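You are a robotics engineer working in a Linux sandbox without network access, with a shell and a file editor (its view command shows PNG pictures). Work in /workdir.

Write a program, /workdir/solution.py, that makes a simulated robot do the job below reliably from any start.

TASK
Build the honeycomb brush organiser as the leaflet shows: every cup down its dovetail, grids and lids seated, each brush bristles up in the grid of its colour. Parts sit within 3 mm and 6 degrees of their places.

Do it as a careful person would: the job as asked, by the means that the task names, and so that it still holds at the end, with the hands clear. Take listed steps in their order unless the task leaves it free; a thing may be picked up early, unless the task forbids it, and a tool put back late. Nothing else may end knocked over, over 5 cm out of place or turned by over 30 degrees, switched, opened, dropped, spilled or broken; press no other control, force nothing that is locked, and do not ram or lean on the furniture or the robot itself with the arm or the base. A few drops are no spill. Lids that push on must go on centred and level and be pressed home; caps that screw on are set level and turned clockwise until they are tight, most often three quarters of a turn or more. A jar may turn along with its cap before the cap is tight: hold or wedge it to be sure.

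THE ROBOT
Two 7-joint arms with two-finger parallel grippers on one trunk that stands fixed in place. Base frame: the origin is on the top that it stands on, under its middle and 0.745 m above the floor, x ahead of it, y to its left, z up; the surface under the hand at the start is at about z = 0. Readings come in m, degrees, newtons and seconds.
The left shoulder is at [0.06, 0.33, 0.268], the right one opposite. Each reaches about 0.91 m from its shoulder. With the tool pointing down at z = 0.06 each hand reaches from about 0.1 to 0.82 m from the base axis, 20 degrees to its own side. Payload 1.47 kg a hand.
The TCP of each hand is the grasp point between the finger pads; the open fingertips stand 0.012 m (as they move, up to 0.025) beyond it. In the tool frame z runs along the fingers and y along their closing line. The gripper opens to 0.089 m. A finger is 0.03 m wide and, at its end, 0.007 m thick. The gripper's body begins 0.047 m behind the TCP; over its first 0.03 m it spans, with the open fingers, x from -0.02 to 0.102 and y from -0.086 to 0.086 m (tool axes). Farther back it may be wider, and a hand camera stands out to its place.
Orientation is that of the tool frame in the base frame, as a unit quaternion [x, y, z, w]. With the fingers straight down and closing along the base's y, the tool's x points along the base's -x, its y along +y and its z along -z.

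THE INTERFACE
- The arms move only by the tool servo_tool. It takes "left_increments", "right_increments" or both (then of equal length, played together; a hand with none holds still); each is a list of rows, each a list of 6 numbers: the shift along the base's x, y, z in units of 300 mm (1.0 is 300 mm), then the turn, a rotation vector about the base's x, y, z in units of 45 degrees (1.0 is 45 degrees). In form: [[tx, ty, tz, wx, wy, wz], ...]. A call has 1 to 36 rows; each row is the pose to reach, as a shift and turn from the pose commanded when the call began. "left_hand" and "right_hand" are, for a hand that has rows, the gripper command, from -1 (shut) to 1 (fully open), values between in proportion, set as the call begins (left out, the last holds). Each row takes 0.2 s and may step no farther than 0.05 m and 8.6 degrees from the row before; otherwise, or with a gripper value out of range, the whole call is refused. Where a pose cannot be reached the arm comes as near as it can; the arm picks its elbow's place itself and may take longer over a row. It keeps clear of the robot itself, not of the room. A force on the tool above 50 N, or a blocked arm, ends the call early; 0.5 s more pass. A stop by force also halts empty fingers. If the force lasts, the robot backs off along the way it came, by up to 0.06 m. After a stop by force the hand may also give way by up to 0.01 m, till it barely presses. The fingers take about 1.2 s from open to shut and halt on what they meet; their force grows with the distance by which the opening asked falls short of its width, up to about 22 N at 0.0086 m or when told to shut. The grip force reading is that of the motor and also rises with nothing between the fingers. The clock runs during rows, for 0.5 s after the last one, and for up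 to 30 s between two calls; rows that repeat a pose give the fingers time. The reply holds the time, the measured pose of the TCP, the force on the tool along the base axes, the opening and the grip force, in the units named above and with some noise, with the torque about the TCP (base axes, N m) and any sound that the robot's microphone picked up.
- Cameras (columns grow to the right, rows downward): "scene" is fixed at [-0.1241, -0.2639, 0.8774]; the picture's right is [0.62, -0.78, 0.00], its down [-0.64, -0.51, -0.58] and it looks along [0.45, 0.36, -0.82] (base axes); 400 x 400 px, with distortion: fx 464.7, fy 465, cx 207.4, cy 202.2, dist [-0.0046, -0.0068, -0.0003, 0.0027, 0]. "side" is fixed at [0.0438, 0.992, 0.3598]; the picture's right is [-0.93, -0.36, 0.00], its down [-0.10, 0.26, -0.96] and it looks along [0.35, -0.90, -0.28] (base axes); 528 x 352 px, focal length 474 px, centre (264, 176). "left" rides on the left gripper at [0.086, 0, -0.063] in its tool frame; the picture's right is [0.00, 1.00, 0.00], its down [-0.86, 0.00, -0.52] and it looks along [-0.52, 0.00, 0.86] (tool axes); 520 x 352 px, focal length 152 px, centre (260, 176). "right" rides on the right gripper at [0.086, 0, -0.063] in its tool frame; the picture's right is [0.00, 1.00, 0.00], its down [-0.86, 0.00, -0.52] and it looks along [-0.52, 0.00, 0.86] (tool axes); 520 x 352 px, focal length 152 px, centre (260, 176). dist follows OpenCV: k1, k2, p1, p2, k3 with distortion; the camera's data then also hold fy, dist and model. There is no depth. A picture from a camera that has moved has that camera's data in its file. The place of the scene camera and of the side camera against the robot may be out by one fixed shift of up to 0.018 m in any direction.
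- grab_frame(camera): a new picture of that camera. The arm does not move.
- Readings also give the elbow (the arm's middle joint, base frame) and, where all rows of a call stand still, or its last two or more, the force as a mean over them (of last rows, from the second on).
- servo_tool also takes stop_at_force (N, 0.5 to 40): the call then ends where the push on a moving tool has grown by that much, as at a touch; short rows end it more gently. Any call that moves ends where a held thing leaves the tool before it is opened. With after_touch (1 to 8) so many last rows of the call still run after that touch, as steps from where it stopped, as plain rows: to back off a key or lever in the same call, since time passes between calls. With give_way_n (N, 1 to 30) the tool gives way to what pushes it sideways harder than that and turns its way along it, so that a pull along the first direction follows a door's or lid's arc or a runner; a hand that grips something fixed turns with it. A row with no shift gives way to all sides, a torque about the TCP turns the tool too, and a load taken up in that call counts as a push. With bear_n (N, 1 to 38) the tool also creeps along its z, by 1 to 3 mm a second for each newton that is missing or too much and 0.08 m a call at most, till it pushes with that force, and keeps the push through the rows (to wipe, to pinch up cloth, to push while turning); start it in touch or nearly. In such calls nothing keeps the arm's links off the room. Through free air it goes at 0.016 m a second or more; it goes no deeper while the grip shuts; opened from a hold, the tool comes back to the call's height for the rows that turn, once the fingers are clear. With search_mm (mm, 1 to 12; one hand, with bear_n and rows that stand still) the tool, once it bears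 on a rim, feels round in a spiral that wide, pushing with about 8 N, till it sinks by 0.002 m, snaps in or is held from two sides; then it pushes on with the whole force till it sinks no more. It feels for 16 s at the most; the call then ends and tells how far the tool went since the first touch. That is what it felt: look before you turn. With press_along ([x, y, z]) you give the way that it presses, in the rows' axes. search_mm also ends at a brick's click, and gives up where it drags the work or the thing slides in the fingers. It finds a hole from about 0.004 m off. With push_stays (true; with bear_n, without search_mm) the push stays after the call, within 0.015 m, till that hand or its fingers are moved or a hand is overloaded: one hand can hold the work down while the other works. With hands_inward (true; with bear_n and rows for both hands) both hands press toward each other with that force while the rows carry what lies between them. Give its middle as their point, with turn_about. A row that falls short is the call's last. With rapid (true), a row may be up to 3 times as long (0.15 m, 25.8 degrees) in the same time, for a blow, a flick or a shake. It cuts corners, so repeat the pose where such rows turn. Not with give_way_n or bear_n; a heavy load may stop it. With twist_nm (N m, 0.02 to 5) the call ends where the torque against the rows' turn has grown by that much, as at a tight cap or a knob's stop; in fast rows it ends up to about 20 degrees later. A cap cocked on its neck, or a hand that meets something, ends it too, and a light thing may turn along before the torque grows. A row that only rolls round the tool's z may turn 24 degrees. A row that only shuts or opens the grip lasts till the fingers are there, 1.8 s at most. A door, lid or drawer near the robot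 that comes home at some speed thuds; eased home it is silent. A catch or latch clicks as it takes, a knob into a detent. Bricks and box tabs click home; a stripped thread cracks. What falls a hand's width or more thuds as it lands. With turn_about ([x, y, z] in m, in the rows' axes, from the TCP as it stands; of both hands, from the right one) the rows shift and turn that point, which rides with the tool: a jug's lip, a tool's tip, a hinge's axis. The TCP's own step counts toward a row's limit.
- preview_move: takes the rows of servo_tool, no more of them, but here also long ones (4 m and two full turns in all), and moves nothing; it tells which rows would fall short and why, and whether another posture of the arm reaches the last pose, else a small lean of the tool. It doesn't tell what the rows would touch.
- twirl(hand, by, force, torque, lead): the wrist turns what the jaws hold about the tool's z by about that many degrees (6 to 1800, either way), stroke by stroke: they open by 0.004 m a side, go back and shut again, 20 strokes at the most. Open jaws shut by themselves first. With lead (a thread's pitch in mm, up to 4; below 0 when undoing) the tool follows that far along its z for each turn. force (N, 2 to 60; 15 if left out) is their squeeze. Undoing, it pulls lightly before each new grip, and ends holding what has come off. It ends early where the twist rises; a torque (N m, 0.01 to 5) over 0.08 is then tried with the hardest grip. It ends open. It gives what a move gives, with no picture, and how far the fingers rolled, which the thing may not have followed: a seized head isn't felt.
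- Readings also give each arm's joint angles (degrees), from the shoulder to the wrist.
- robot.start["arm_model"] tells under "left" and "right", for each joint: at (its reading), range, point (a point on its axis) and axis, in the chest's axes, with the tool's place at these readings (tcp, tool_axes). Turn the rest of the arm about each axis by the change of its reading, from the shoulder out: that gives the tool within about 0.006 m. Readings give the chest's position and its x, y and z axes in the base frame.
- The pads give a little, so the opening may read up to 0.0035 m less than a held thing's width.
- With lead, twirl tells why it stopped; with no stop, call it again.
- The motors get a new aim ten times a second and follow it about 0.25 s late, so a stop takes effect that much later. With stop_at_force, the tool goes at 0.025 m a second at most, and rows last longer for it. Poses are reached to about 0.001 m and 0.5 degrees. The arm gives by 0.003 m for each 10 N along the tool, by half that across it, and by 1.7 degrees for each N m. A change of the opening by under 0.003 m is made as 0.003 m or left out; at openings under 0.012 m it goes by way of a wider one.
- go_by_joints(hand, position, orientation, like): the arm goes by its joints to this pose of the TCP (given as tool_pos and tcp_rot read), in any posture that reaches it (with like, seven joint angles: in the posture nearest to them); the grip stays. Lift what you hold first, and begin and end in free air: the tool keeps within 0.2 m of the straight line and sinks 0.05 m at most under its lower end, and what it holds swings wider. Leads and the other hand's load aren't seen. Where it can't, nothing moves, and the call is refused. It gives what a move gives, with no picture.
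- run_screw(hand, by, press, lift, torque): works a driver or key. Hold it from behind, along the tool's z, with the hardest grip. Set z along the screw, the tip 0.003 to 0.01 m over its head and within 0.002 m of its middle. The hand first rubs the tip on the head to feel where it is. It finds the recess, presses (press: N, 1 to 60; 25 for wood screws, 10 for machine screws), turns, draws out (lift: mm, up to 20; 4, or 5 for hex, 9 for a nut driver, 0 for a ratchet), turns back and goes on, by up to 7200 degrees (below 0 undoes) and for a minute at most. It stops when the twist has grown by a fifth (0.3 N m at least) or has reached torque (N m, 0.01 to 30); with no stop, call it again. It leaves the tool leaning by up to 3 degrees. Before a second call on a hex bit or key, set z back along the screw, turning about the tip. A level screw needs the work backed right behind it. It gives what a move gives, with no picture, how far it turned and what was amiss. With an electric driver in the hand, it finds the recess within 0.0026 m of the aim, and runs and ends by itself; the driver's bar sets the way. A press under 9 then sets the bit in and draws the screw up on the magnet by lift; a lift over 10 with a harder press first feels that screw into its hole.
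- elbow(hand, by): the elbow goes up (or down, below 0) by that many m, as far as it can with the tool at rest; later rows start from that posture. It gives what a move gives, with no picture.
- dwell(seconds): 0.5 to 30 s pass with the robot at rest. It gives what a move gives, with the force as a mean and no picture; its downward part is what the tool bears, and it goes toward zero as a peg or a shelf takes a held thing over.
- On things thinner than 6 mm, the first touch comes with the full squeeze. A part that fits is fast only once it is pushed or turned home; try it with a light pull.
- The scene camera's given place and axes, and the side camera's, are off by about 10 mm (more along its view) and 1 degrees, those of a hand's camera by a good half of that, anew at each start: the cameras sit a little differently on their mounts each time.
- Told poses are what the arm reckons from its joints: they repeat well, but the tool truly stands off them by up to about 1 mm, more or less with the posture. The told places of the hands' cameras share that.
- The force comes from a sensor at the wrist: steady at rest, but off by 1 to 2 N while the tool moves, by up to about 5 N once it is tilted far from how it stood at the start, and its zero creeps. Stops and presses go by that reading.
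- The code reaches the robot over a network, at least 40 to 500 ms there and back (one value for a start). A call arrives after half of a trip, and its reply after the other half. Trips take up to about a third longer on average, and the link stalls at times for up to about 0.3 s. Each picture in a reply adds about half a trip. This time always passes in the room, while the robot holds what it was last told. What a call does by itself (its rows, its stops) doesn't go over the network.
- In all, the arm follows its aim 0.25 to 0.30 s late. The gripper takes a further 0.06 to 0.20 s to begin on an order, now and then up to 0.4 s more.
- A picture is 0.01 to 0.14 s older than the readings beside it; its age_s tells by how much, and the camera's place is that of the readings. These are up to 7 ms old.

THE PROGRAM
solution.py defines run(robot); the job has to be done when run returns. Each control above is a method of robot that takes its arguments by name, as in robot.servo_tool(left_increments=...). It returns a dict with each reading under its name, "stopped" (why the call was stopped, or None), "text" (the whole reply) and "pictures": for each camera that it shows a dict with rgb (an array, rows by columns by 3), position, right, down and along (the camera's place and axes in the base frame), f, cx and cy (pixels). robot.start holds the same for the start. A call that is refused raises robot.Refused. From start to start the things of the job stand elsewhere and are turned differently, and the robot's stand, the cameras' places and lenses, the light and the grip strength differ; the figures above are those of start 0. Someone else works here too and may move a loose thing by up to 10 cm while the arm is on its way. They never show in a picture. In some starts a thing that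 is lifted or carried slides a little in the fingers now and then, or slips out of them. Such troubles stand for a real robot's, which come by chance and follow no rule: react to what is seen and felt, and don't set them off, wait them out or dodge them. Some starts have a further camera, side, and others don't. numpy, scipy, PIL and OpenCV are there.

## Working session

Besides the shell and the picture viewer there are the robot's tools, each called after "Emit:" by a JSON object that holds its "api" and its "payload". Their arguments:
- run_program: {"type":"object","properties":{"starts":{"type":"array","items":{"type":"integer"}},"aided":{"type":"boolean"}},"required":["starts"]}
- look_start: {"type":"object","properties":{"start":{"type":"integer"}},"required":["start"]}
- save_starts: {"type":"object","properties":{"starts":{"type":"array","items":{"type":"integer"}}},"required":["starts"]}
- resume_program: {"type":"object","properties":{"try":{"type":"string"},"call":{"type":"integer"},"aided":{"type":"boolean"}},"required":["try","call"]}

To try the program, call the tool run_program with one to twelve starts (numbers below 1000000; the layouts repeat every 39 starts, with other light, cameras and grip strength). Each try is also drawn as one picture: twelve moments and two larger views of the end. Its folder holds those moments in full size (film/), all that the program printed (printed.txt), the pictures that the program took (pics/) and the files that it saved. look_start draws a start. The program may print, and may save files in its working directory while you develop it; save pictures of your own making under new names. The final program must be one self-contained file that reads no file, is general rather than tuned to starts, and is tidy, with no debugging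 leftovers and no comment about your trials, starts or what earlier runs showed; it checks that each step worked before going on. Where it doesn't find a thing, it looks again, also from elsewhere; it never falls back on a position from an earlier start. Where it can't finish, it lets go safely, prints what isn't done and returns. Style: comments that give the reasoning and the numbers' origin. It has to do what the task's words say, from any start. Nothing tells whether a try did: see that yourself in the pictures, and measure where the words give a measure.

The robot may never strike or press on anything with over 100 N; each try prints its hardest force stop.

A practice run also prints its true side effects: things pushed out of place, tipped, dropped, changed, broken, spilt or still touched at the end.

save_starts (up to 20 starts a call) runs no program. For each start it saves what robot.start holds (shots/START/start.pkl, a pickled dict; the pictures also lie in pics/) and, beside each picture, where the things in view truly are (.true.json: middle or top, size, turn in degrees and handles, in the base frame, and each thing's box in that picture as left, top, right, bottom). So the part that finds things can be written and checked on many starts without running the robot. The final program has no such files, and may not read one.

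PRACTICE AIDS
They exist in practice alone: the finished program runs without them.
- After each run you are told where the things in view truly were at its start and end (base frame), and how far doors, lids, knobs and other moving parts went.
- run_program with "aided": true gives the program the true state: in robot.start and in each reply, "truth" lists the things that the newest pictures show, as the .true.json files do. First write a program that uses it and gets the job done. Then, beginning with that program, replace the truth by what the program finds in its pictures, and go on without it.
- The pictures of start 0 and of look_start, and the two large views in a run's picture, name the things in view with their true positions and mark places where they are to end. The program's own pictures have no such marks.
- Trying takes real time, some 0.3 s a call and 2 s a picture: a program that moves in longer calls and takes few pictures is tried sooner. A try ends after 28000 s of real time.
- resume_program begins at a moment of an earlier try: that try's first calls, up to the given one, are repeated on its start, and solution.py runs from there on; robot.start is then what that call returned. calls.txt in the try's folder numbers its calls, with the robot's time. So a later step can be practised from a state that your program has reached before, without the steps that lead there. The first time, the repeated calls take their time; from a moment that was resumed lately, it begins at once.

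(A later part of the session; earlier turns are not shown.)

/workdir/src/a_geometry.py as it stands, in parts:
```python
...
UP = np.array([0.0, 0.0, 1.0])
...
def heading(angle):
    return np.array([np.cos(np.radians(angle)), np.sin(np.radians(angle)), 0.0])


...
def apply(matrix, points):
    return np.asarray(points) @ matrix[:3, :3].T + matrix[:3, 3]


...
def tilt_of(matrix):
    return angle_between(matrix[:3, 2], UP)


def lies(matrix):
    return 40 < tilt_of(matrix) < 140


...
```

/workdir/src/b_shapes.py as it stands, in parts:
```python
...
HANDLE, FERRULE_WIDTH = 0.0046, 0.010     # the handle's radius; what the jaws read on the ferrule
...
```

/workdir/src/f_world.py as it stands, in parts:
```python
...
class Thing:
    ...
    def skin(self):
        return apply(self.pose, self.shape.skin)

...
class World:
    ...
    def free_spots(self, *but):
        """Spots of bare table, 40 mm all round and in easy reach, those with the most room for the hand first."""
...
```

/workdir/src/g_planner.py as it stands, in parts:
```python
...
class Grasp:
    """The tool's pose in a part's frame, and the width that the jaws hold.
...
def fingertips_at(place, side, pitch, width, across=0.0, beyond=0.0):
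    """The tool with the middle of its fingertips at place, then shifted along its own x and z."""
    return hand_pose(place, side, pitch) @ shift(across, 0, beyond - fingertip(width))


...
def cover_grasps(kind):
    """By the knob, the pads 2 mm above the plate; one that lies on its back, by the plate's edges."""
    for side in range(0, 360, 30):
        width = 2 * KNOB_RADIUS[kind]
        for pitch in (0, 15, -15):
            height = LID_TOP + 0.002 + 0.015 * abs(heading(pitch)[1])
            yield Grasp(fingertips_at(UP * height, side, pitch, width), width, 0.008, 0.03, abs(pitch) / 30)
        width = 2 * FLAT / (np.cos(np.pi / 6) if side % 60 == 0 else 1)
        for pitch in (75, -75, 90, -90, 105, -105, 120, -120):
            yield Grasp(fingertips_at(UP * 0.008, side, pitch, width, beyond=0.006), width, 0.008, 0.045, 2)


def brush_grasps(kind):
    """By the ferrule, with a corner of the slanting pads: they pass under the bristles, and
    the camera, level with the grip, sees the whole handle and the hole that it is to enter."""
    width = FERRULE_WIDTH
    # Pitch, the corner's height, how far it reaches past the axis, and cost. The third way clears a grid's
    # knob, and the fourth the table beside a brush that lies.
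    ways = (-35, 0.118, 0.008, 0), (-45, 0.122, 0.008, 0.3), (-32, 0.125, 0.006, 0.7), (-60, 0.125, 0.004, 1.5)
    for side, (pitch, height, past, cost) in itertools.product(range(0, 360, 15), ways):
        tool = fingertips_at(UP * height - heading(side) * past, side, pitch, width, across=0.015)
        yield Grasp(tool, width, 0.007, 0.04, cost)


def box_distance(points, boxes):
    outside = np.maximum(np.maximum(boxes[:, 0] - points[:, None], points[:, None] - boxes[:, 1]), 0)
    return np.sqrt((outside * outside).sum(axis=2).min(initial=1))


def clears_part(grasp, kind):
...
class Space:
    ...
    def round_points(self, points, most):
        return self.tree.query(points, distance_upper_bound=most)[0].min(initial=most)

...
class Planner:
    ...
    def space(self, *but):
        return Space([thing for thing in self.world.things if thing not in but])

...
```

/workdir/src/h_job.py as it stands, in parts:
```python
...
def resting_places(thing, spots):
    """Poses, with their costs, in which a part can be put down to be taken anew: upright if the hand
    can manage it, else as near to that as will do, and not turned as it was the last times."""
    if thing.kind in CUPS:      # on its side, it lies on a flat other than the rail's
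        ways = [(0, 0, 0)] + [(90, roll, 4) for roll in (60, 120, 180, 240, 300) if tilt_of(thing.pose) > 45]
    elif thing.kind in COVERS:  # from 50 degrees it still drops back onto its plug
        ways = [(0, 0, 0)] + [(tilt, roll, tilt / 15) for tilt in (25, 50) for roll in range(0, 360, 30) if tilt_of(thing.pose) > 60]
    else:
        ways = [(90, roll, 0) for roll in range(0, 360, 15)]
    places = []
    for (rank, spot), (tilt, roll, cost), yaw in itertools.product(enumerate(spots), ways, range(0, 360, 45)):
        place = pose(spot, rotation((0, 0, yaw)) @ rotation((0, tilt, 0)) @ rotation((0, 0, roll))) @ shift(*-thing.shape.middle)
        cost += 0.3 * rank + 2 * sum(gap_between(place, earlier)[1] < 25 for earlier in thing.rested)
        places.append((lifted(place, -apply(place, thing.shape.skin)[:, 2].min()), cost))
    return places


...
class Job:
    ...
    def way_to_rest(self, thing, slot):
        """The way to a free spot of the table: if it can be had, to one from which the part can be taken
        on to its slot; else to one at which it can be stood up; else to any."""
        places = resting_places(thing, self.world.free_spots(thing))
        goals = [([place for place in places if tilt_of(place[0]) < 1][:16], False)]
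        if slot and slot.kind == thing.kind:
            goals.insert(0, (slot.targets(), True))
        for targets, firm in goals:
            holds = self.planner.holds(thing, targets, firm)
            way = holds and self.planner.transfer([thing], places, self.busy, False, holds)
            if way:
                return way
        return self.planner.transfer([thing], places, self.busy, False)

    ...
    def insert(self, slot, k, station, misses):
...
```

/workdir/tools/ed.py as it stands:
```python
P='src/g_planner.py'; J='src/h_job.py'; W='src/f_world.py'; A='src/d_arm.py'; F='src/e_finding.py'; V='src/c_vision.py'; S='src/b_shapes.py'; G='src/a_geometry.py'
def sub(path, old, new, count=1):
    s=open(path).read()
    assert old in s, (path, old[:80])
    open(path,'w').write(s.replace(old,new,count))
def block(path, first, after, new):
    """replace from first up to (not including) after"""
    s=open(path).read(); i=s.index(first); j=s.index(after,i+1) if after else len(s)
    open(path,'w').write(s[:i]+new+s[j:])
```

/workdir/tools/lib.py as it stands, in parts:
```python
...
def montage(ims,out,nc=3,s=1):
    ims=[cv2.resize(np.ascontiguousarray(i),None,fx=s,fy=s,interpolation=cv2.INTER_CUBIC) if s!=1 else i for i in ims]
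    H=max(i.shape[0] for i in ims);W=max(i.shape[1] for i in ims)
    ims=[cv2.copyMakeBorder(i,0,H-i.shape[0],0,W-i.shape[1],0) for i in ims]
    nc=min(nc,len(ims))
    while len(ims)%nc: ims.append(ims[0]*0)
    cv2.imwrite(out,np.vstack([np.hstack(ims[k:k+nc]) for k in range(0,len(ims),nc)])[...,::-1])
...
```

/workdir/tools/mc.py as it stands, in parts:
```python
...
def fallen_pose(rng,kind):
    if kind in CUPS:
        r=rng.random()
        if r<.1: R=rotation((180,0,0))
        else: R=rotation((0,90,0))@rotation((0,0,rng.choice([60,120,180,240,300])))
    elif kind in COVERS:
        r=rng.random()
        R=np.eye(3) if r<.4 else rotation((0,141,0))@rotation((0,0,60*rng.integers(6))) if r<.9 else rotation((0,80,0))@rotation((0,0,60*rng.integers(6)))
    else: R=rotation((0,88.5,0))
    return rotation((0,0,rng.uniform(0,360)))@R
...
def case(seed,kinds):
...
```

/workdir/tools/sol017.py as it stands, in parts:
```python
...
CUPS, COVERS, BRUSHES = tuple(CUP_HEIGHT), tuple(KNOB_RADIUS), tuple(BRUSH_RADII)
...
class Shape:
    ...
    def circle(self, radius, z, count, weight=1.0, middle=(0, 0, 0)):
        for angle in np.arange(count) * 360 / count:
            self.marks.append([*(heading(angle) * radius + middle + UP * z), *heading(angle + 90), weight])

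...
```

```bash
cd /workdir && cat src/b_shapes.py | sed -n 150,312p; cat src/d_arm.py
```

```text
    shape.solid(polygon(0.088, 6), 0, PLATE_TOP - 0.002)
    for angle in range(0, 360, 60):
        face = turned(slot, angle)
        for a, b, count in zip(face, face[1:], (2, 1, 4, 1, 2)):
            shape.line([*a, HUB_TOP], [*b, HUB_TOP], count, 1.0 if count != 2 else 0.6)
        shape.posts(face[[1, 4]], PLATE_TOP, HUB_TOP, 4, 0.6)
        shape.solid(turned(rectangle(bore, back, -0.0113, 0.0113), angle), PLATE_TOP, HUB_TOP)
        shape.solid(np.vstack([face[3:], turned(slot[1:3], angle + 60)]), PLATE_TOP, HUB_TOP)
    shape.wall(hexagon(FLAT), PLATE_TOP, HUB_TOP)
    shape.wall(hexagon(bore), HUB_TOP - 0.001, HUB_TOP)
    for radius in (0.09, 0.075, 0.06, 0.045):
        shape.wall(polygon(radius, 24), PLATE_TOP - 0.001, PLATE_TOP, 0.01)
    return shape.done()


RAIL = np.array([(FLAT, -0.0044), (0.0317, -0.0078), (0.0317, 0.0078), (FLAT, 0.0044)])
RAIL_TOP = 0.042


def add_rail(shape):
    for a, b, count in zip(RAIL, RAIL[1:], (1, 4, 1)):
        shape.line([*a, RAIL_TOP], [*b, RAIL_TOP], count)
    shape.posts(RAIL[1:3], 0.002, RAIL_TOP, 7)
    shape.solid(RAIL, 0.002, RAIL_TOP)
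    shape.wall(RAIL, 0.0, RAIL_TOP)
    return shape


def cup_shape(kind):
    """A cup's body, alike from all six sides. A 1.5 mm chamfer runs round its foot."""
    shape, height = Shape(), CUP_HEIGHT[kind]
    shape.ring(hexagon(FLAT), height, 5)
    shape.ring(hexagon(MOUTH), height, 5)
    shape.ring(hexagon(FLAT), 0.0015, 4, 0.6)
    shape.ring(hexagon(MOUTH), CUP_FLOOR, 3, 0.5)
    shape.posts(hexagon(FLAT), 0.0015, height, int(height / 0.009))
    for angle in range(0, 360, 60):
        # The walls overlap at the corners, so that no line of sight slips through a seam.
        wall = [(MOUTH, -0.0161), (FLAT, -0.0147), (FLAT, 0.0147), (MOUTH, 0.0161)]
        shape.solid(turned(wall, angle), 0.0015, height)
    shape.solid(hexagon(MOUTH + 0.001), 0, CUP_FLOOR)
    shape.wall(hexagon(FLAT), 0, height)
    for flat in (0.021, 0.014, 0.007):      # no finger is to go into it
        shape.wall(hexagon(flat), height - 0.001, height)
    shape.paint[COLOUR[kind]] = np.array([(*point, z) for point in polygon(0.014, 3) for z in (0.012, height - 0.008)])
    return shape


def cover_shape(kind):
    """A lid or a grid: a plug, a plate and a round knob; a grid has three holes as well."""
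    shape, knob = Shape(), KNOB_RADIUS[kind]
    shape.ring(hexagon(FLAT - 0.0002), LID_TOP, 6)
    shape.ring(hexagon(FLAT - 0.0002), PLUG, 2, 0.3)
    shape.ring(hexagon(0.021), 0, 3, 0.4)
    shape.circle(knob - 0.0003, KNOB_TOP - 0.0003, 12, 0.7)
    shape.circle(knob, LID_TOP, 10, 0.7)
    shape.rods.append((knob, LID_TOP, knob, KNOB_TOP, 3, 0.7))
    for angle in HOLE_ANGLES if kind != "lid" else ():
        shape.circle(HOLE_RADIUS, LID_TOP, 10, 0.8, heading(angle) * HOLE_RING)
    shape.solid(hexagon(FLAT - 0.0002), PLUG, LID_TOP)
    shape.solid(hexagon(0.021), 0, PLUG)
    shape.solid(polygon(knob - 0.0004, 8), LID_TOP, KNOB_TOP - 0.0003)
    shape.wall(hexagon(FLAT), PLUG, LID_TOP)
    shape.wall(hexagon(0.015), LID_TOP - 0.001, LID_TOP)
    shape.wall(hexagon(0.022), 0, 0.001)
    shape.wall(polygon(knob, 10), LID_TOP, KNOB_TOP)
    shape.paint["warm"] = np.array([(0, 0, 0.018), (0, 0, 0.022)])
    shape.paint[COLOUR[kind]] = np.array([(*point, LID_TOP) for point in polygon(0.0195, 6)])
    return shape.done()


FERRULE = (0.112, 0.136)


def brush_shape(kind):
    """A handle with a tapered end, a copper ferrule and an egg-shaped head."""
    shape, head = Shape(), HEAD_RADIUS[kind]
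    profile = [(0.0027, 0.002), (HANDLE, 0.023), (HANDLE, FERRULE[0]), (HANDLE, FERRULE[1]),
               (head, 0.146), (0.9 * head, 0.153)]
    for ((r0, z0), (r1, z1)), count in zip(zip(profile, profile[1:]), (3, 12, 4, 2, 1)):
        shape.rods.append((r0, z0, r1, z1, count, 1.0))
        shape.solid(polygon(min(r0, r1) * 0.98, 6), z0, z1)
        shape.wall(polygon(max(r0, r1), 8), z0, z1, 0.005)
    for z in FERRULE:
        shape.circle(HANDLE, z, 10, 0.7)
    shape.wall(polygon(0.6 * head, 6), BRUSH_LENGTH - 0.001, BRUSH_LENGTH)
    shape.paint["copper"] = np.outer((0.119, 0.124, 0.129), UP)
    shape.paint[COLOUR[kind]] = np.outer((0.07, 0.08, 0.09, 0.1), UP)
    return shape.done()


def leaflet_shape():
    """An A3 board, printed with two rows of four panels. It faces -x."""
    shape, half, height = Shape(), 0.213, 0.305
    for y in (-half, -0.104, 0, 0.104, half):
        shape.line((0, y, 0), (0, y, 0.27), 14)
    for z in (0, 0.14, height):
        shape.line((0, -half, z), (0, half, z), 24)
    for angle in range(0, 360, 15):     # the disc of the view from above
        out, along = heading(angle), heading(angle + 90)
        shape.marks.append([0, 0.046 * out[0] - 0.155, 0.046 * out[1] + 0.064, 0, *along[:2], 1])
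    shape.solid(rectangle(0, 0.02, -half, half), 0, height)
    shape.skin = [(0, y, z) for y in np.linspace(-half, half, 72) for z in np.linspace(0, height, 52)]
    return shape.done()


def prism_shape(outline, z0, z1, step=0.01):
    """A plain obstacle."""
    shape = Shape()
    shape.solid(outline, z0, z1)
    middle = np.mean(outline, axis=0)
    shape.wall(outline, z0, z1, step)
    for share in (0.7, 0.4, 0.1):
        shape.wall(middle + (outline - middle) * share, z1 - 0.001, z1, step)
    return shape.done()


SHAPES = {"stand": stand_shape(), "leaflet": leaflet_shape()}
SHAPES.update({kind: add_rail(cup_shape(kind)).done() for kind in CUPS})
SHAPES.update({kind: cover_shape(kind) for kind in COVERS})
SHAPES.update({kind: brush_shape(kind) for kind in BRUSHES})
PLAIN_CUPS = {kind: cup_shape(kind).done() for kind in CUPS}
RAIL_ALONE = add_rail(Shape()).done()


# ----------------------------------------------------------------------------
# The gripper, in the tool frame.
# ----------------------------------------------------------------------------
FULL_OPENING = 0.089
MOUNT = pose((0.086, 0, -0.063), spin(y=-31.2)[:3, :3] @ spin(z=90)[:3, :3])    # the hand camera as told


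def fingertip(gap):
    """How far the tips stand beyond the TCP: they swing on 55 mm links, from 12 mm (open) to 25 mm."""
    return np.sqrt(0.055 ** 2 - (gap / 2 - 0.009) ** 2) - 0.030


def hand_boxes(gap):
    """The hand as boxes, each [low corner, high corner]. The first four are the fingers."""
    tip, y = fingertip(gap), gap / 2
    one_side = [[(-0.015, y, tip - 0.05), (0.015, y + 0.007, tip)],                      # pad
                [(-0.009, y + 0.007, tip - 0.05), (0.009, y + 0.013, tip - 0.009)],      # its backing
                [(-0.015, y + 0.002, -0.06), (0.015, y + 0.021, tip - 0.046)],           # inner link
                [(-0.009, y + 0.013, -0.06), (0.009, y + 0.034, tip - 0.040)],           # outer link
                [(-0.009, y + 0.030, -0.10), (0.009, y + 0.050, tip - 0.054)]]
    boxes = []
    for low, high in one_side:
        boxes += [[low, high], [(low[0], -high[1], low[2]), (high[0], -low[1], high[2])]]
    boxes += [[(-0.021, -0.05, -0.08), (0.021, 0.05, -0.047)],      # body, widening toward the wrist
              [(-0.038, -0.05, -0.25), (0.038, 0.05, -0.075)],
              [(-0.060, -0.025, -0.13), (-0.030, 0.025, -0.075)],   # box on its back
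              [(0.030, -0.008, -0.125), (0.095, 0.008, -0.065)],    # camera bracket
              [(0.068, -0.020, -0.090), (0.112, 0.020, -0.045)]]    # camera
    return np.array(boxes)


def hand_shape(gap):
    """What the hand hides from its own camera, with 1 mm to spare."""
    shape = Shape()
    for low, high in hand_boxes(gap)[:12] + np.array([-0.001, 0.001])[:, None]:
        shape.solid(rectangle(low[0], high[0], low[1], high[1]), low[2], high[2])
        shape.skin += [low, high]
    return shape.done()


# ----------------------------------------------------------------------------
# The arms.
# ----------------------------------------------------------------------------
class Setback(Exception):
    """A step did not work; the job looks again and tries anew."""


class Unreachable(Setback):
    """The arm cannot get there in the posture chosen."""


def hand_pose(place, camera_side, pitch=0.0):
    """The tool pointing down, its camera toward the heading camera_side; pitch lifts the camera's side."""
    return pose(place, rotation((0, 0, camera_side)) @ rotation((180, 0, 0)) @ rotation((0, pitch, 0)))


def between(a, b, share):
    return pose(a[:3, 3] + (b[:3, 3] - a[:3, 3]) * share,
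                rotation(rotvec_of(b[:3, :3] @ a[:3, :3].T) * share) @ a[:3, :3])


class Arm:
    def __init__(self, robot, name):
        self.robot, self.name = robot, name
        model = robot.start["arm_model"][name]
        chest = pose(robot.start["chest position"], np.array(robot.start["chest axes"]).T)
        self.zero, self.limits = np.array(model["at"]), np.array(model["range"])
        self.points = apply(chest, model["point"])
        self.axes = np.array([unit(chest[:3, :3] @ axis) for axis in model["axis"]])
        self.home = chest @ pose(model["tcp"], Rotation.from_matrix(np.array(model["tool_axes"]).T).as_matrix())
        self.shoulder = self.points[0]
        self.camera_error = np.eye(4)
        self.held = self.grasp = None
        self.take(robot.start)
        self.aim = self.tool

    def take(self, reply):
        self.tool = pose(reply[self.name + "_tool_pos"], Rotation.from_quat(reply[self.name + "_tcp_rot"]).as_matrix())
        self.joints = np.array(reply[self.name + "_joint angles"], float)
        self.gap = reply[self.name + "_finger_gap"]
        self.force = np.array(reply[self.name + "_wrist_force"])
        return reply["stopped"]

    # Kinematics, used to choose postures and to foresee where the links pass.
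    def forward(self, joints):
        """The tool's pose, and a point on each joint's axis with that axis."""
        turn, offset, points, axes = np.eye(3), np.zeros(3), [], []
        for point, axis, angle in zip(self.points, self.axes, joints - self.zero):
            points.append(turn @ point + offset)
            axes.append(turn @ axis)
            turn = turn @ rotation(axis * angle)
            offset = points[-1] - turn @ point
        return pose(offset, turn) @ self.home, np.array(points), np.array(axes)

    def links(self, joints):
        """The tool's pose, and points along the middle of foot and upper arm, and of forearm and wrist."""
        tool, points, axes = self.forward(joints)
        forearm = points[4] + axes[4] * (axes[4] @ (points[3] - points[4]))
        return (tool, np.vstack([np.linspace(self.shoulder * (1, 1, 0), self.shoulder, 8), np.linspace(*points[1:3], 8)]),
                np.vstack([points[3], np.linspace(forearm, points[4], 8), tool[:3, 3] - np.outer((0.2, 0.25), tool[:3, 2])]))

    def solve(self, goal, joints):
        """Joint angles near the given ones that reach goal, with the third (the elbow's swing) kept."""
        joints, free = np.array(joints, float), [0, 1, 3, 4, 5, 6]
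        for _ in range(25):
            tool, points, axes = self.forward(joints)
            turn = cv2.Rodrigues(goal[:3, :3] @ tool[:3, :3].T)[0].ravel()
            error = np.concatenate([goal[:3, 3] - tool[:3, 3], 0.2 * turn])     # a radian counts as 0.2 m
            if np.linalg.norm(error) < 3e-4:
                return joints
            jacobian = np.vstack([np.cross(axes, tool[:3, 3] - points).T, 0.2 * axes.T])[:, free]
            step = np.degrees(jacobian.T @ np.linalg.solve(jacobian @ jacobian.T + 1e-5 * np.eye(6), error))
            joints[free] += step * min(1, 30 / np.abs(step).max())
        return None

    def allows(self, joints):
        return (joints is not None and np.all(joints > self.limits[:, 0] + 4) and np.all(joints < self.limits[:, 1] - 4)
                and joints[3] > 35)     # the elbow well short of straight

    @property
    def turned_over(self):
        return self.joints[5] < 0

    def postures(self, goal, over=False):
        """Postures that reach goal, elbow up first, then swung aside. With the wrist turned over,
        the arm reaches closest to its own foot."""
        wrist = goal[:3, 3] - 0.247 * goal[:3, 2] - self.shoulder
        if np.linalg.norm(wrist) > 0.72:
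            return
        sense, out = np.sign(self.axes[0, 2]), bearing(wrist)
        roll = -sense * (bearing(turn_onto(goal[:3, 2], -UP) @ goal[:3, 0]) - out)
        for swing in (45, -45, 20, -20) if over else (0, 25, -25, 55, -55):
            joints = self.solve(goal, [sense * out, -20, swing, 130, 180 * over, 70 - 140 * over, roll + 180 * over])
            if joints is not None and self.allows(wrap(joints)) and wrap(joints[5]) * (1 - 2 * over) > 12:
                yield wrap(joints)

    # Motion.
    def rows(self, poses):
        return [[*((p[:3, 3] - self.aim[:3, 3]) / 0.3), *(rotvec_of(p[:3, :3] @ self.aim[:3, :3].T) / 45)]
                for p in poses]

    def servo(self, poses, **options):
        try:
            stopped = self.take(self.robot.servo_tool(**{self.name + "_increments": self.rows(poses)}, **options))
        except self.robot.Refused as refusal:
            raise Setback("the %s hand's move was refused: %s" % (self.name, refusal))
        # After a stop, or short of its aim, the robot counts the next rows from about where the tool is.
        distance, angle = gap_between(self.tool, poses[-1])
        self.aim = self.tool if stopped or distance > 0.002 or angle > 1.5 else poses[-1]
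        return stopped

    def line(self, goal, speed):
        distance, angle = gap_between(self.aim, goal)
        count = int(np.clip(np.ceil(max(distance / (0.2 * speed), angle / 7)), 1, 35))
        return [between(self.aim, goal, k / count) for k in range(1, count + 1)]

    def glide(self, goal, speed=0.15):
        """Go straight through free air and come to rest."""
        for _ in range(3):
            if self.servo(self.line(goal, speed) + [goal]):
                raise Setback("the %s hand was stopped on its way" % self.name)
            if self.aim is goal:
                return
        raise Unreachable("the %s hand falls short of its goal" % self.name)

    def settle(self, goal):
        """Go to a goal close by, and make good what the tool rests off it."""
        for _ in range(2):
            if gap_between(self.tool, goal)[0] > 0.0004:
                self.aim = self.tool
                self.glide(goal, 0.03)

    def probe(self, goal, force, speed=0.025, **options):
        """Go straight until the push has grown by force. Gives the distance left to go."""
        start = self.aim
        if self.servo(self.line(goal, speed), stop_at_force=force, **options) and not options:
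            # After a touch the next rows count from the line, as far along as the tool got.
            way = goal[:3, 3] - start[:3, 3]
            self.aim = between(start, goal, (self.tool[:3, 3] - start[:3, 3]) @ way / (way @ way))
        return gap_between(self.tool, goal)[0]

    def can_follow(self, poses):
        return "would fall short" not in self.robot.preview_move(**{self.name + "_increments": self.rows(poses)})["text"]

    def swing(self, goal, joints, splits=2):
        """Go by the joints into a chosen posture; if the robot finds no way, in two halves."""
        try:
            reply = self.robot.go_by_joints(hand=self.name, position=goal[:3, 3].tolist(), like=joints.tolist(),
                                            orientation=Rotation.from_matrix(goal[:3, :3]).as_quat().tolist())
        except self.robot.Refused as refusal:
            if not splits:
                raise Unreachable("the %s arm cannot swing there: %s" % (self.name, refusal))
            halfway = (self.joints + joints) / 2
            self.swing(self.forward(halfway)[0], halfway, splits - 1)
            return self.swing(goal, joints, splits - 1)
        stopped = self.take(reply)
        self.aim = self.tool if stopped or gap_between(self.tool, goal)[0] > 0.003 else goal
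        if stopped:
            raise Setback("the %s arm was stopped in its swing" % self.name)

    def set_gap(self, width):
        self.servo([self.aim], **{self.name + "_hand": float(np.clip(2 * width / FULL_OPENING - 1, -1, 1))})

    def look(self):
        # The tool rests up to 1 mm off its aim. Counting the next rows from where it is cancels that.
        self.aim = self.tool
        return View(self.robot.grab_frame(camera=self.name)["pictures"][self.name], self)
```

```bash
cd /workdir && sed -n 1,150p src/b_shapes.py | grep -n "^[A-Z_, ]* = " ; cat src/c_vision.py | sed -n 150,275p; cat tools/lib.py
```

```text
7:FLAT = 0.0255           # half the width across flats of cup, lid, grid and hub
8:MOUTH = 0.023           # the same inside a cup
9:CUP_HEIGHT = {"tall": 0.092, "medium": 0.070, "low": 0.048}
10:CUP_FLOOR = 0.003
11:PLATE_TOP, HUB_TOP = 0.012, 0.072
12:SEAT_RADIUS = 0.0529    # hub axis to cup axis, in the middle of the dovetail's 1.3 mm of play
13:PLUG, LID_TOP, KNOB_TOP = 0.009, 0.012, 0.027
14:KNOB_RADIUS = {"lid": 0.0075, "black grid": 0.006, "purple grid": 0.006}
15:HOLE_RING, HOLE_RADIUS = 0.0131, 0.0063
16:HOLE_ANGLES = (30, 150, 270)
17:BRUSH_LENGTH = 0.160
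18:HANDLE, FERRULE_WIDTH = 0.0046, 0.010     # the handle's radius; what the jaws read on the ferrule
19:HEAD_RADIUS = {"black brush": 0.0055, "purple brush": 0.008}
20:BOARD_TOP, RACK_TOP = 0.008, 0.050
21:COLOUR = {"tall": "pink", "medium": "tan", "low": "green", "lid": "white", "black grid": "dark grey",
23:CUPS, COVERS, BRUSHES = tuple(CUP_HEIGHT), tuple(KNOB_RADIUS), tuple(HEAD_RADIUS)
            return {name: np.int8((2 * mask - 1) * self.open_part()) for name, mask in inside.items()}
        return self.cached("palette", classify)[colour]

    def colour_votes(self, points, colour):
        """The same at points of the room, with 0 for those outside the picture."""
        spots = np.round(self.pixels(apply(inverse(self.camera), points))).astype(int)
        within = np.all((spots >= 0) & (spots < self.size), axis=-1)
        return self.painted(colour)[spots[..., 1] * within, spots[..., 0] * within] * within

    def nearness(self, points):
        """How much this view counts at the points: less and less beyond 0.2 m."""
        return np.float32(np.minimum(1, 0.2 / np.linalg.norm(points - self.camera[:3, 3], axis=-1)) ** 3)


class Fit:
    """How a shape lies over the pictures: its pose, the share of its visible edges that the
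    pictures bear out, and how much of it was visible (in marks)."""

    def __init__(self, place, support, seen):
        self.pose, self.support, self.seen = place, support, seen


def adjust(terms, slack, spans):
    """Least squares on the distances from marks to the pictures' edges.

    terms: (view, marks, function from the unknowns to the marks' frame in the camera's)
    slack: how far each unknown is expected to lie from 0
    spans: how many pixels far to look for edges, round by round
    """
    unknowns, steps = np.zeros(len(slack)), np.eye(len(slack)) * 0.01
    prior = np.diag(0.5 / np.square(slack))     # edges are good to about 0.7 pixels, as neighbours err alike
    terms = [term for term in terms if len(term[1])]
    for span in spans if terms else ():
        rows = []
        for view, marks, frame in terms:
            now = frame(unknowns)
            offset, clarity, weight, rate = view.match(marks, now, span)
            change = np.array([(frame(unknowns + step) - now)[:3].ravel() for step in steps]).T / 0.01
            rows.append(np.column_stack([offset, clarity * weight, rate @ change]))
        rows = np.vstack(rows)
        offset, weight, jacobian, move = rows[:, 0], rows[:, 1], rows[:, 2:], np.zeros(len(slack))
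        for _ in range(4):
            robust = weight / (1 + ((offset - jacobian @ move) / (0.25 * span)) ** 2)
            move = np.linalg.solve(jacobian.T @ (jacobian * robust[:, None]) + prior,
                                   jacobian.T @ (robust * offset) - prior @ unknowns)
        unknowns = unknowns + move
    return unknowns


def judge(shape, place, views, others=(), edges=None):
    borne = seen = 0.0
    for view in views:
        marks = view.visible_edges(shape, place, others) if edges is None else edges(view)
        if len(marks):
            offset, clarity, weight, _ = view.match(marks, inverse(view.camera) @ place, 2)
            borne += (weight * clarity * np.exp(-(offset / 0.8) ** 2)).sum()
            seen += weight.sum()
    return Fit(place, borne / max(seen, 1e-6), seen)


# Slack in millimetres and degrees along and about a thing's own axes.
FREE = (8, 8, 8, 10, 10, 10)
ON_TABLE = (8, 8, 0.01, 0.01, 0.01, 8)
WIDE, NARROW = (5, 4, 3, 2, 2, 1.5), (3, 2, 1.5, 1.5)


def refine(shape, place, views, others=(), slack=FREE, spans=WIDE, pivot=None):
    """Settle a rough pose onto the pictures' edges. The slack counts from pivot, a pose in the shape's frame."""
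    pivot = shift(*shape.middle) if pivot is None else pivot
    start, back = place @ pivot, inverse(pivot)
    terms = [(view, view.visible_edges(shape, place, others),
              lambda x, first=inverse(view.camera) @ start: first @ nudge(x) @ back) for view in views]
    return judge(shape, start @ nudge(adjust(terms, slack, spans)) @ back, views, others)


def sweep(view, marks, places, blur):
    """Lay marks, already turned, at many places of the room: the same marks at all, or its own at each.

    Gives for each place the agreement with the picture's edges and the weight of the marks in sight.
    """
    back, marks = np.float32(inverse(view.camera)), np.float32(marks)
    points, along = (marks[..., k:k + 3] @ back[:3, :3].T for k in (0, 3))
    origins = apply(back, np.float32(places))
    x, y, z = (origins[:, k, None] + points[..., k] for k in range(3))
    z = np.maximum(z, 1e-3)
    x, y = x / z, y / z
    dx, dy = along[..., 0] - x * along[..., 2], along[..., 1] - y * along[..., 2]
    centre = np.float32(view.centre)
    found = cv2.remap(view.edge_field(blur), x * view.focal + centre[0], y * view.focal + centre[1], cv2.INTER_LINEAR)
    agreement = (found[..., 0] * (dx * dx - dy * dy) + found[..., 1] * 2 * dx * dy) / (dx * dx + dy * dy + 1e-6)
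    return (agreement * marks[..., 6]).sum(axis=1), (found[..., 2] * marks[..., 6]).sum(axis=1)


def search(marks_for, turns, places, views, blur=1.5):
    """Try every turn at every place; give each place's best score and the turn that has it.

    marks_for(view, turn) gives the marks to try, about the point that is to lie at the place.
    Views count the more the nearer they are and the more of the marks they show.
    """
    scores = np.zeros((len(turns), len(places)), np.float32)
    nearness = [view.nearness(places) for view in views]
    for row, turn in zip(scores, turns):
        total = np.full(len(places), 2.0, np.float32)     # keeps a few stray marks from scoring high
        for view, near in zip(views, nearness):
            marks = marks_for(view, turn)
            if len(marks) and near.max() > 0.05:
                marks = np.hstack([marks[:, :3] @ turn.T, marks[:, 3:6] @ turn.T, marks[:, 6:]])
                agreement, weight = sweep(view, marks, places, blur)
                row += agreement * near
                total += weight * near
        row /= total
    return scores.max(axis=0), scores.argmax(axis=0)


def lattice(low, high, step):
    axes = [np.linspace(a, b, int(round((b - a) / step)) + 1) for a, b in zip(low, high)]
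    return np.array(np.meshgrid(*axes)).reshape(3, -1).T


def peaks(scores, places, apart, most):
    """Indices of the best places that lie at least apart from each other."""
    scores, found = scores.copy(), []
    while len(found) < most and scores.max(initial=0) > 0:
        found.append(scores.argmax())
        scores[np.linalg.norm(places - places[found[-1]], axis=1) < apart] = 0
    return found
import sys,glob,pickle,json,numpy as np,os
sys.path.insert(0,'/workdir/tools')
np.set_printoptions(precision=3,suppress=True,linewidth=200)
from show import load
for _f in sorted(glob.glob('/workdir/src/*.py')):
    exec(compile(open(_f).read(),_f,'exec'),globals())
class Fake:
    class Refused(Exception): pass
    def __init__(s,start): s.start=start
def replay(d):
    C=load(d); rb=Fake(C[0][2]); A={n:Arm(rb,n) for n in('left','right')}; V=[]
    for i,(n,k,r) in enumerate(C):
        if 'left_tool_pos' in r:
            for a in A.values(): a.take(r)
        for c,p in (r.get('pictures') or {}).items():
            if c in A: v=View(p,A[c]); v.n=i; V.append(v)
    return C,A,V
def ray(v,px):
    c=v.camera; return c[:3,3],c[:3,:3]@np.array([*((np.array(px)-v.centre)/v.focal),1])
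def tri(obs):
    M=np.zeros((3,3));b=np.zeros(3)
    for o,d in obs:
        d=d/np.linalg.norm(d);P=np.eye(3)-np.outer(d,d);M+=P;b+=P@o
    return np.linalg.solve(M,b)
def montage(ims,out,nc=3,s=1):
    ims=[cv2.resize(np.ascontiguousarray(i),None,fx=s,fy=s,interpolation=cv2.INTER_CUBIC) if s!=1 else i for i in ims]
    H=max(i.shape[0] for i in ims);W=max(i.shape[1] for i in ims)
    ims=[cv2.copyMakeBorder(i,0,H-i.shape[0],0,W-i.shape[1],0) for i in ims]
    nc=min(nc,len(ims))
    while len(ims)%nc: ims.append(ims[0]*0)
    cv2.imwrite(out,np.vstack([np.hstack(ims[k:k+nc]) for k in range(0,len(ims),nc)])[...,::-1])
def truth(start):
    return start['truth']
def draw(v,items,s=2,others=()):
    im=cv2.resize(v.rgb,None,fx=s,fy=s,interpolation=cv2.INTER_CUBIC)
    for k,(shape,T) in enumerate(items):
        m=v.visible_edges(shape,T,[o for o in items if o[1] is not T]+list(others))
        px=(v.pixels(apply(inverse(v.camera)@T,m[:,:3]))+.5)*s-.5
        for p in px: cv2.circle(im,(int(p[0]*16),int(p[1]*16)),12,((255,0,0),(0,200,255),(255,255,0),(0,255,0))[k%4],-1,cv2.LINE_AA,4)
    return im
def survey(s,d=None,verbose=False):
    C,A,V=replay(d or f'runs/006_start{s}')
    S=np.array([t for t in C[0][2]['truth'] if 'stand' in t['name']][0]['centre'])*[1,1,0]
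    stand=None
    for a in A.values():
        sg=[]
        for v in V:
            if v.arm is a and np.linalg.norm((v.camera[:3,3]-S)[:2])<.2:
                f=find_stand([v],S,.02)
                if f: sg.append((v,f.pose))
        first=stand is None
        if first: stand=upright(np.mean([p[:3,3] for _,p in sg],0)*[1,1,0],yaw_of(sg[0][1]))
        f=calibrate(a,sg,stand,10 if first else .7)
        if verbose: print(s,a.name,len(sg),'sup %.2f'%f.support,(f.pose[:3,3]-S)*1000,a.camera_error[:3,3]*1000,rotvec_of(a.camera_error))
        if first: stand=f.pose
    return C,A,V,stand
NAMES={'tall':'tall','medium':'medium','low':'low','lid':'lid','black brush grid':'black grid','purple brush grid':'purple grid','black eye':'black brush','purple cheek':'purple brush','stand':'stand'}
def kind_of(t): return [v for k,v in NAMES.items() if k in t['name']][0]
def compare(W,tr,verbose=True):
    bad=0
    for t in tr:
        k=kind_of(t); c=[th for th in W.of_kind(k)]
        if not c: print('   MISSING',k); bad+=1; continue
        def cen(th): return apply(th.pose,(.003 if k in CUPS else 0,0,th.shape.middle[2]))
        th=min(c,key=lambda th:np.linalg.norm(cen(th)-t['centre'])); e=(cen(th)-t['centre'])*1000
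        per={'lid':60,'stand':60}.get(k,120 if 'grid' in k else 360)
        dy=wrap(bearing(th.pose[:3,0])-t['yaw']-(180 if k in CUPS else 0),per) if k not in BRUSHES else 0
        flag=np.linalg.norm(e)>2.5 or abs(dy)>4 or abs(tilt_of(th.pose)-t['tilt'])>3
        bad+=flag
        if flag or verbose: print('  ','!!' if flag else '  ',k,e.round(1),'yaw %.0f tilt %.0f/%d'%(dy,tilt_of(th.pose),t['tilt']),th.votes.round(0) if k in CUPS else '')
    return bad
def resurvey(d,upto=None):
    """calibrated views of a job's run"""
    C,A,V=replay(d); S=np.array([t for t in C[0][2]['truth'] if 'stand' in t['name']][0]['centre'])*[1,1,0] if 'truth' in C[0][2] else None
    import re
    for l in open(d+'/printed.txt'):
        m=re.search(r'calibrated (\w+) .*\((.*) y(.*) t0\) d\((.*)\|(.*)\)',l)
        if m:
            A[m[1]].camera_error=nudge([*map(float,m[4].split()),*map(float,m[5].split())])
            if m[1]=='left': stand=like_turn(upright([*map(float,m[2].split())],float(m[3])),spin(z=-90))
    t=0
    for i,(n,k,r) in enumerate(C):
        t=r.get('time',t)
        for v in V:
            if v.n==i: v.t=t
    return C,A,[v for v in V if v.n>0],stand
def job_at(d,t):
    """the job's state at the last picture before time t"""
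    C=load(d); J=Job(Fake(C[0][2])); last=None
    for n,k,r in C:
        if r.get('time',0)>t: break
        if 'left_tool_pos' in r:
            for a in J.arms: a.take(r); a.aim=a.tool
        if 'snap' in r: last=(k['camera'],r['snap']); [a for a in J.arms if a.name==k['camera']][0].camera_error=r['snap']['err']
    name,s=last; W=J.world; J.busy=arm=[a for a in J.arms if a.name==name][0]
    for k,p,b in s['things']:
        th=W.add(k,p); th.built=b; th.votes-=30; th.votes[0,0]=0
        if k=='stand': W.stand=th
    J.steps=leaflet_steps(W.stand)
    for sl in J.slots():
        if sl.base.thing:
            c=[th for th in W.of_kind(sl.kind) if th.built and not th.slot and np.linalg.norm((th.pose-sl.pose)[:3,3])<.007]
            if c: sl.seat(c[0])
    if s['held']:
        arm.held=W.add(s['held'],arm.tool@inverse(s['grasp'])); g=min(GRASPS[s['held']],key=lambda g:np.abs(g.tool-s['grasp']).sum())
        arm.grasp=copy.copy(g); arm.grasp.tool,arm.grasp.taken=s['grasp'],s['taken']
    W.place_rack()
    return J
def why(P,arm,thing,place,grasp,gap,space,over):
    tool=place@grasp.tool; backed=tool@shift(z=-grasp.stand_off)
    if lowest(tool, grasp.width) < np.clip(apply(place, thing.shape.skin)[:, 2].min(), 0, BOARD_TOP): return 'low'
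    room=min(space.round_hand(s,gap,.007) for s in [tool, between(tool, backed, 0.5), backed, lifted(tool, 0.02), lifted(tool, 0.05), lifted(backed, 0.04)])
    poses=[tool, backed, P.above(tool, gap, space, load_of(thing, grasp)), P.above(lifted(backed, 0.04), gap, space)]
    o=[]
    for j in arm.postures(poses[0],over):
        ch=[arm.solve(g,j) for g in poses]
        o.append('j%d:'%j[2]+'/'.join('lim' if not arm.allows(l) else 'str' if l[3]<=42 else '%.0f'%(1000*P.body_slack(arm,l,gap,space)) for l in ch))
    return 'room %.1f %s'%(room*1000,' '.join(o))
```

```bash
cd /workdir && ./py - <<'EOF'
from ed import *
sub(P,"for pitch in (75, -75, 90, -90, 105, -105, 120, -120):","for pitch in (75, -75, 90, -90, 105, -105, 120, -120, 135, -135):")
sub(J,'''    elif thing.kind in COVERS:  # from 50 degrees it still drops back onto its plug
        ways = [(0, 0, 0)] + [(tilt, roll, tilt / 15) for tilt in (25, 50) for roll in range(0, 360, 30) if tilt_of(thing.pose) > 60]
''','''    elif thing.kind in COVERS:  # from 60 degrees it still drops back onto its plug; at 72 it stands on plug and plate
        ways = [(0, 0, 0)] + [(tilt, roll, tilt / 15) for tilt in (25, 45, 60, 72) for roll in range(0, 360, 30)
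                              if tilt < tilt_of(thing.pose) - 15]
''')
block(P,"def brush_grasps(kind):","def box_distance",'''def brush_grasps(kind):
    """By the ferrule, with a corner of the slanting pads: they pass under the bristles, and
    the camera, level with the grip, sees the whole handle and the hole that it is to enter."""
    width = FERRULE_WIDTH
    # Pitch, the corner's height, how far it reaches past the axis, and cost. The third way clears a grid's
    # knob, and the later ones the table beside a brush that lies.
    ways = ((-35, 0.118, 0.008, 0), (-45, 0.122, 0.008, 0.3), (-32, 0.125, 0.006, 0.7),
            (-60, 0.125, 0.004, 1.5), (-45, 0.125, 0.004, 1.8), (-33, 0.125, 0.004, 2.1))
    for side, (pitch, height, past, cost) in itertools.product(range(0, 360, 15), ways):
        tool = fingertips_at(UP * height - heading(side) * past, side, pitch, width, across=0.015)
        yield Grasp(tool, width, 0.007, 0.04, cost)
    # One that lies in a tight place is taken square on, wherever there is room along it.
    for side, pitch, height in itertools.product(range(0, 360, 15), (-90, 90), (0.04, 0.065, 0.09, 0.118)):
        yield Grasp(fingertips_at(UP * height, side, pitch, width, beyond=0.003), width, 0.003, 0.02, 2, False)


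''')
sub(J,'''        places = resting_places(thing, self.world.free_spots(thing))
''','''        space = self.planner.space(thing)
        places = [(place, cost) for place, cost in resting_places(thing, self.world.free_spots(thing))
                  if thing.kind not in BRUSHES or space.round_points(apply(place, thing.shape.skin[::4]), 0.03) > 0.02]
''')
EOF
sed -i 's/rotation((0,80,0))@rotation((0,0,60\*rng.integers(6)))/rotation((0,72,0))@rotation((0,0,60*rng.integers(6)))/' tools/mc.py
(timeout 560 ./py tools/mc.py 2001,2002,2004,2011,2014,2016,2017,2023,2026,2027,2028,2029 0 l > /tmp/mcl.txt 2>&1 & timeout 560 ./py tools/mc.py 3000,3001,3003,3007,3009,3011,3012,3013,3017,3019,3021,3022,3023,3028 0 b > /tmp/mcb.txt 2>&1 ; wait; cat /tmp/mcl.txt /tmp/mcb.txt)
```

```text
2001 ok _start9 lid free (0.142 -0.061 0.021 y-77 t72) shove-90 l2.0>t45 inl0.5 cpu 20
2002 ok start14 lid free (0.184 -0.157 0.021 y13 t72) inr0.5 cpu 0
2004 ok start11 black grid free (0.467 0.022 0.025 y-151 t141) r2.0>t72 inl0.5 cpu 5
2011 FAIL start11 purple grid free (0.406 0.040 0.025 y130 t141) NONE cpu 14
2014 ok start32 lid free (0.389 0.099 0.026 y119 t141) l2.0>t60 inl0.0 cpu 6
2016 ok start16 purple grid free (0.225 -0.008 0.025 y-90 t141) l2.0>t72 inl0.5 cpu 5
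2017 FAIL start33 lid free (0.122 0.072 0.026 y98 t141) shove150 NONE cpu 34
2023 FAIL start33 lid touch (0.127 0.064 0.026 y-86 t141) NONE cpu 15
2026 ok start14 lid free (0.280 -0.053 0.026 y35 t141) l2.0>t60 inl0.0 cpu 5
2027 ok _start5 lid touch (0.272 -0.099 0.026 y-13 t141) l2.0>t72 inl0.5 cpu 6
2028 ok start21 lid touch (0.258 0.001 0.026 y-1 t141) l2.0>t72 inl0.5 cpu 5
2029 FAIL start16 lid free (0.116 -0.189 0.026 y-30 t141) shove-120 shove-120 NONE cpu 58
3000 ok start11 black brush free (0.213 -0.154 0.005 y101 t88) inl1.8 cpu 0
3001 FAIL start32 black brush touch (0.400 0.062 0.005 y129 t88) NONE cpu 12
3003 FAIL start36 black brush leaflet (0.497 0.254 0.005 y-88 t88) NONE cpu 12
3007 ok start36 black brush touch (0.352 0.231 0.005 y-37 t88) l2.0>t90 inl1.8 cpu 6
3009 ok start16 purple brush free (0.255 0.089 0.005 y42 t88) shove30 inl1.5 cpu 10
3011 ok start36 black brush touch (0.399 0.159 0.005 y175 t88) l2.0>t90 inl1.5 cpu 8
3012 ok _start5 black brush touch (0.160 0.047 0.005 y23 t88) l2.0>t90 inl2.1 cpu 9
3013 ok start14 black brush touch (0.369 -0.058 0.005 y-111 t88) l2.0>t90 inl1.8 cpu 11
3017 ok start16 black brush touch (0.586 -0.140 0.005 y168 t88) l2.0>t90 inl1.5 cpu 6
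3019 FAIL start14 black brush touch (0.435 -0.254 0.005 y97 t88) NONE cpu 10
3021 ok start21 purple brush touch (0.280 0.049 0.005 y-73 t88) l2.0>t90 inl1.8 cpu 9
3022 ok start14 black brush free (0.227 -0.143 0.005 y132 t88) l2.0>t90 inl1.5 cpu 6
3023 ok start32 black brush touch (0.307 0.100 0.005 y9 t88) shove0 l2.0>t90 inl1.5 cpu 23
3028 ok start22 black brush free (0.250 0.086 0.005 y-61 t88) l2.0>t90 inl2.1 cpu 7
```

```bash
cd /workdir && cat > /tmp/t15.py <<'EOF'
import sys; sys.path.insert(0,'/workdir/tools')
from mc import *
ims=[]
for seed,kinds in ((2011,COVERS),(2017,COVERS),(2029,COVERS),(3001,BRUSHES),(3003,BRUSHES),(3019,BRUSHES)):
    J,th,slot,tag,d=case(seed,kinds)
    im=np.full((420,420,3),255,np.uint8); c=th.middle
    for t in J.world.things:
        for p in t.skin:
            u=(int(210-(p[1]-c[1])*1000),int(210-(p[0]-c[0])*1000)); cv2.circle(im,u,1,(255,0,0) if t is th else (0,0,0) if p[2]<.03 else (150,150,255),-1)
    cv2.putText(im,str(seed),(5,20),0,.6,(0,0,0)); ims.append(im)
montage(ims,'v/a.png',3)
EOF
./py /tmp/t15.py
```

```text
(no output)
```

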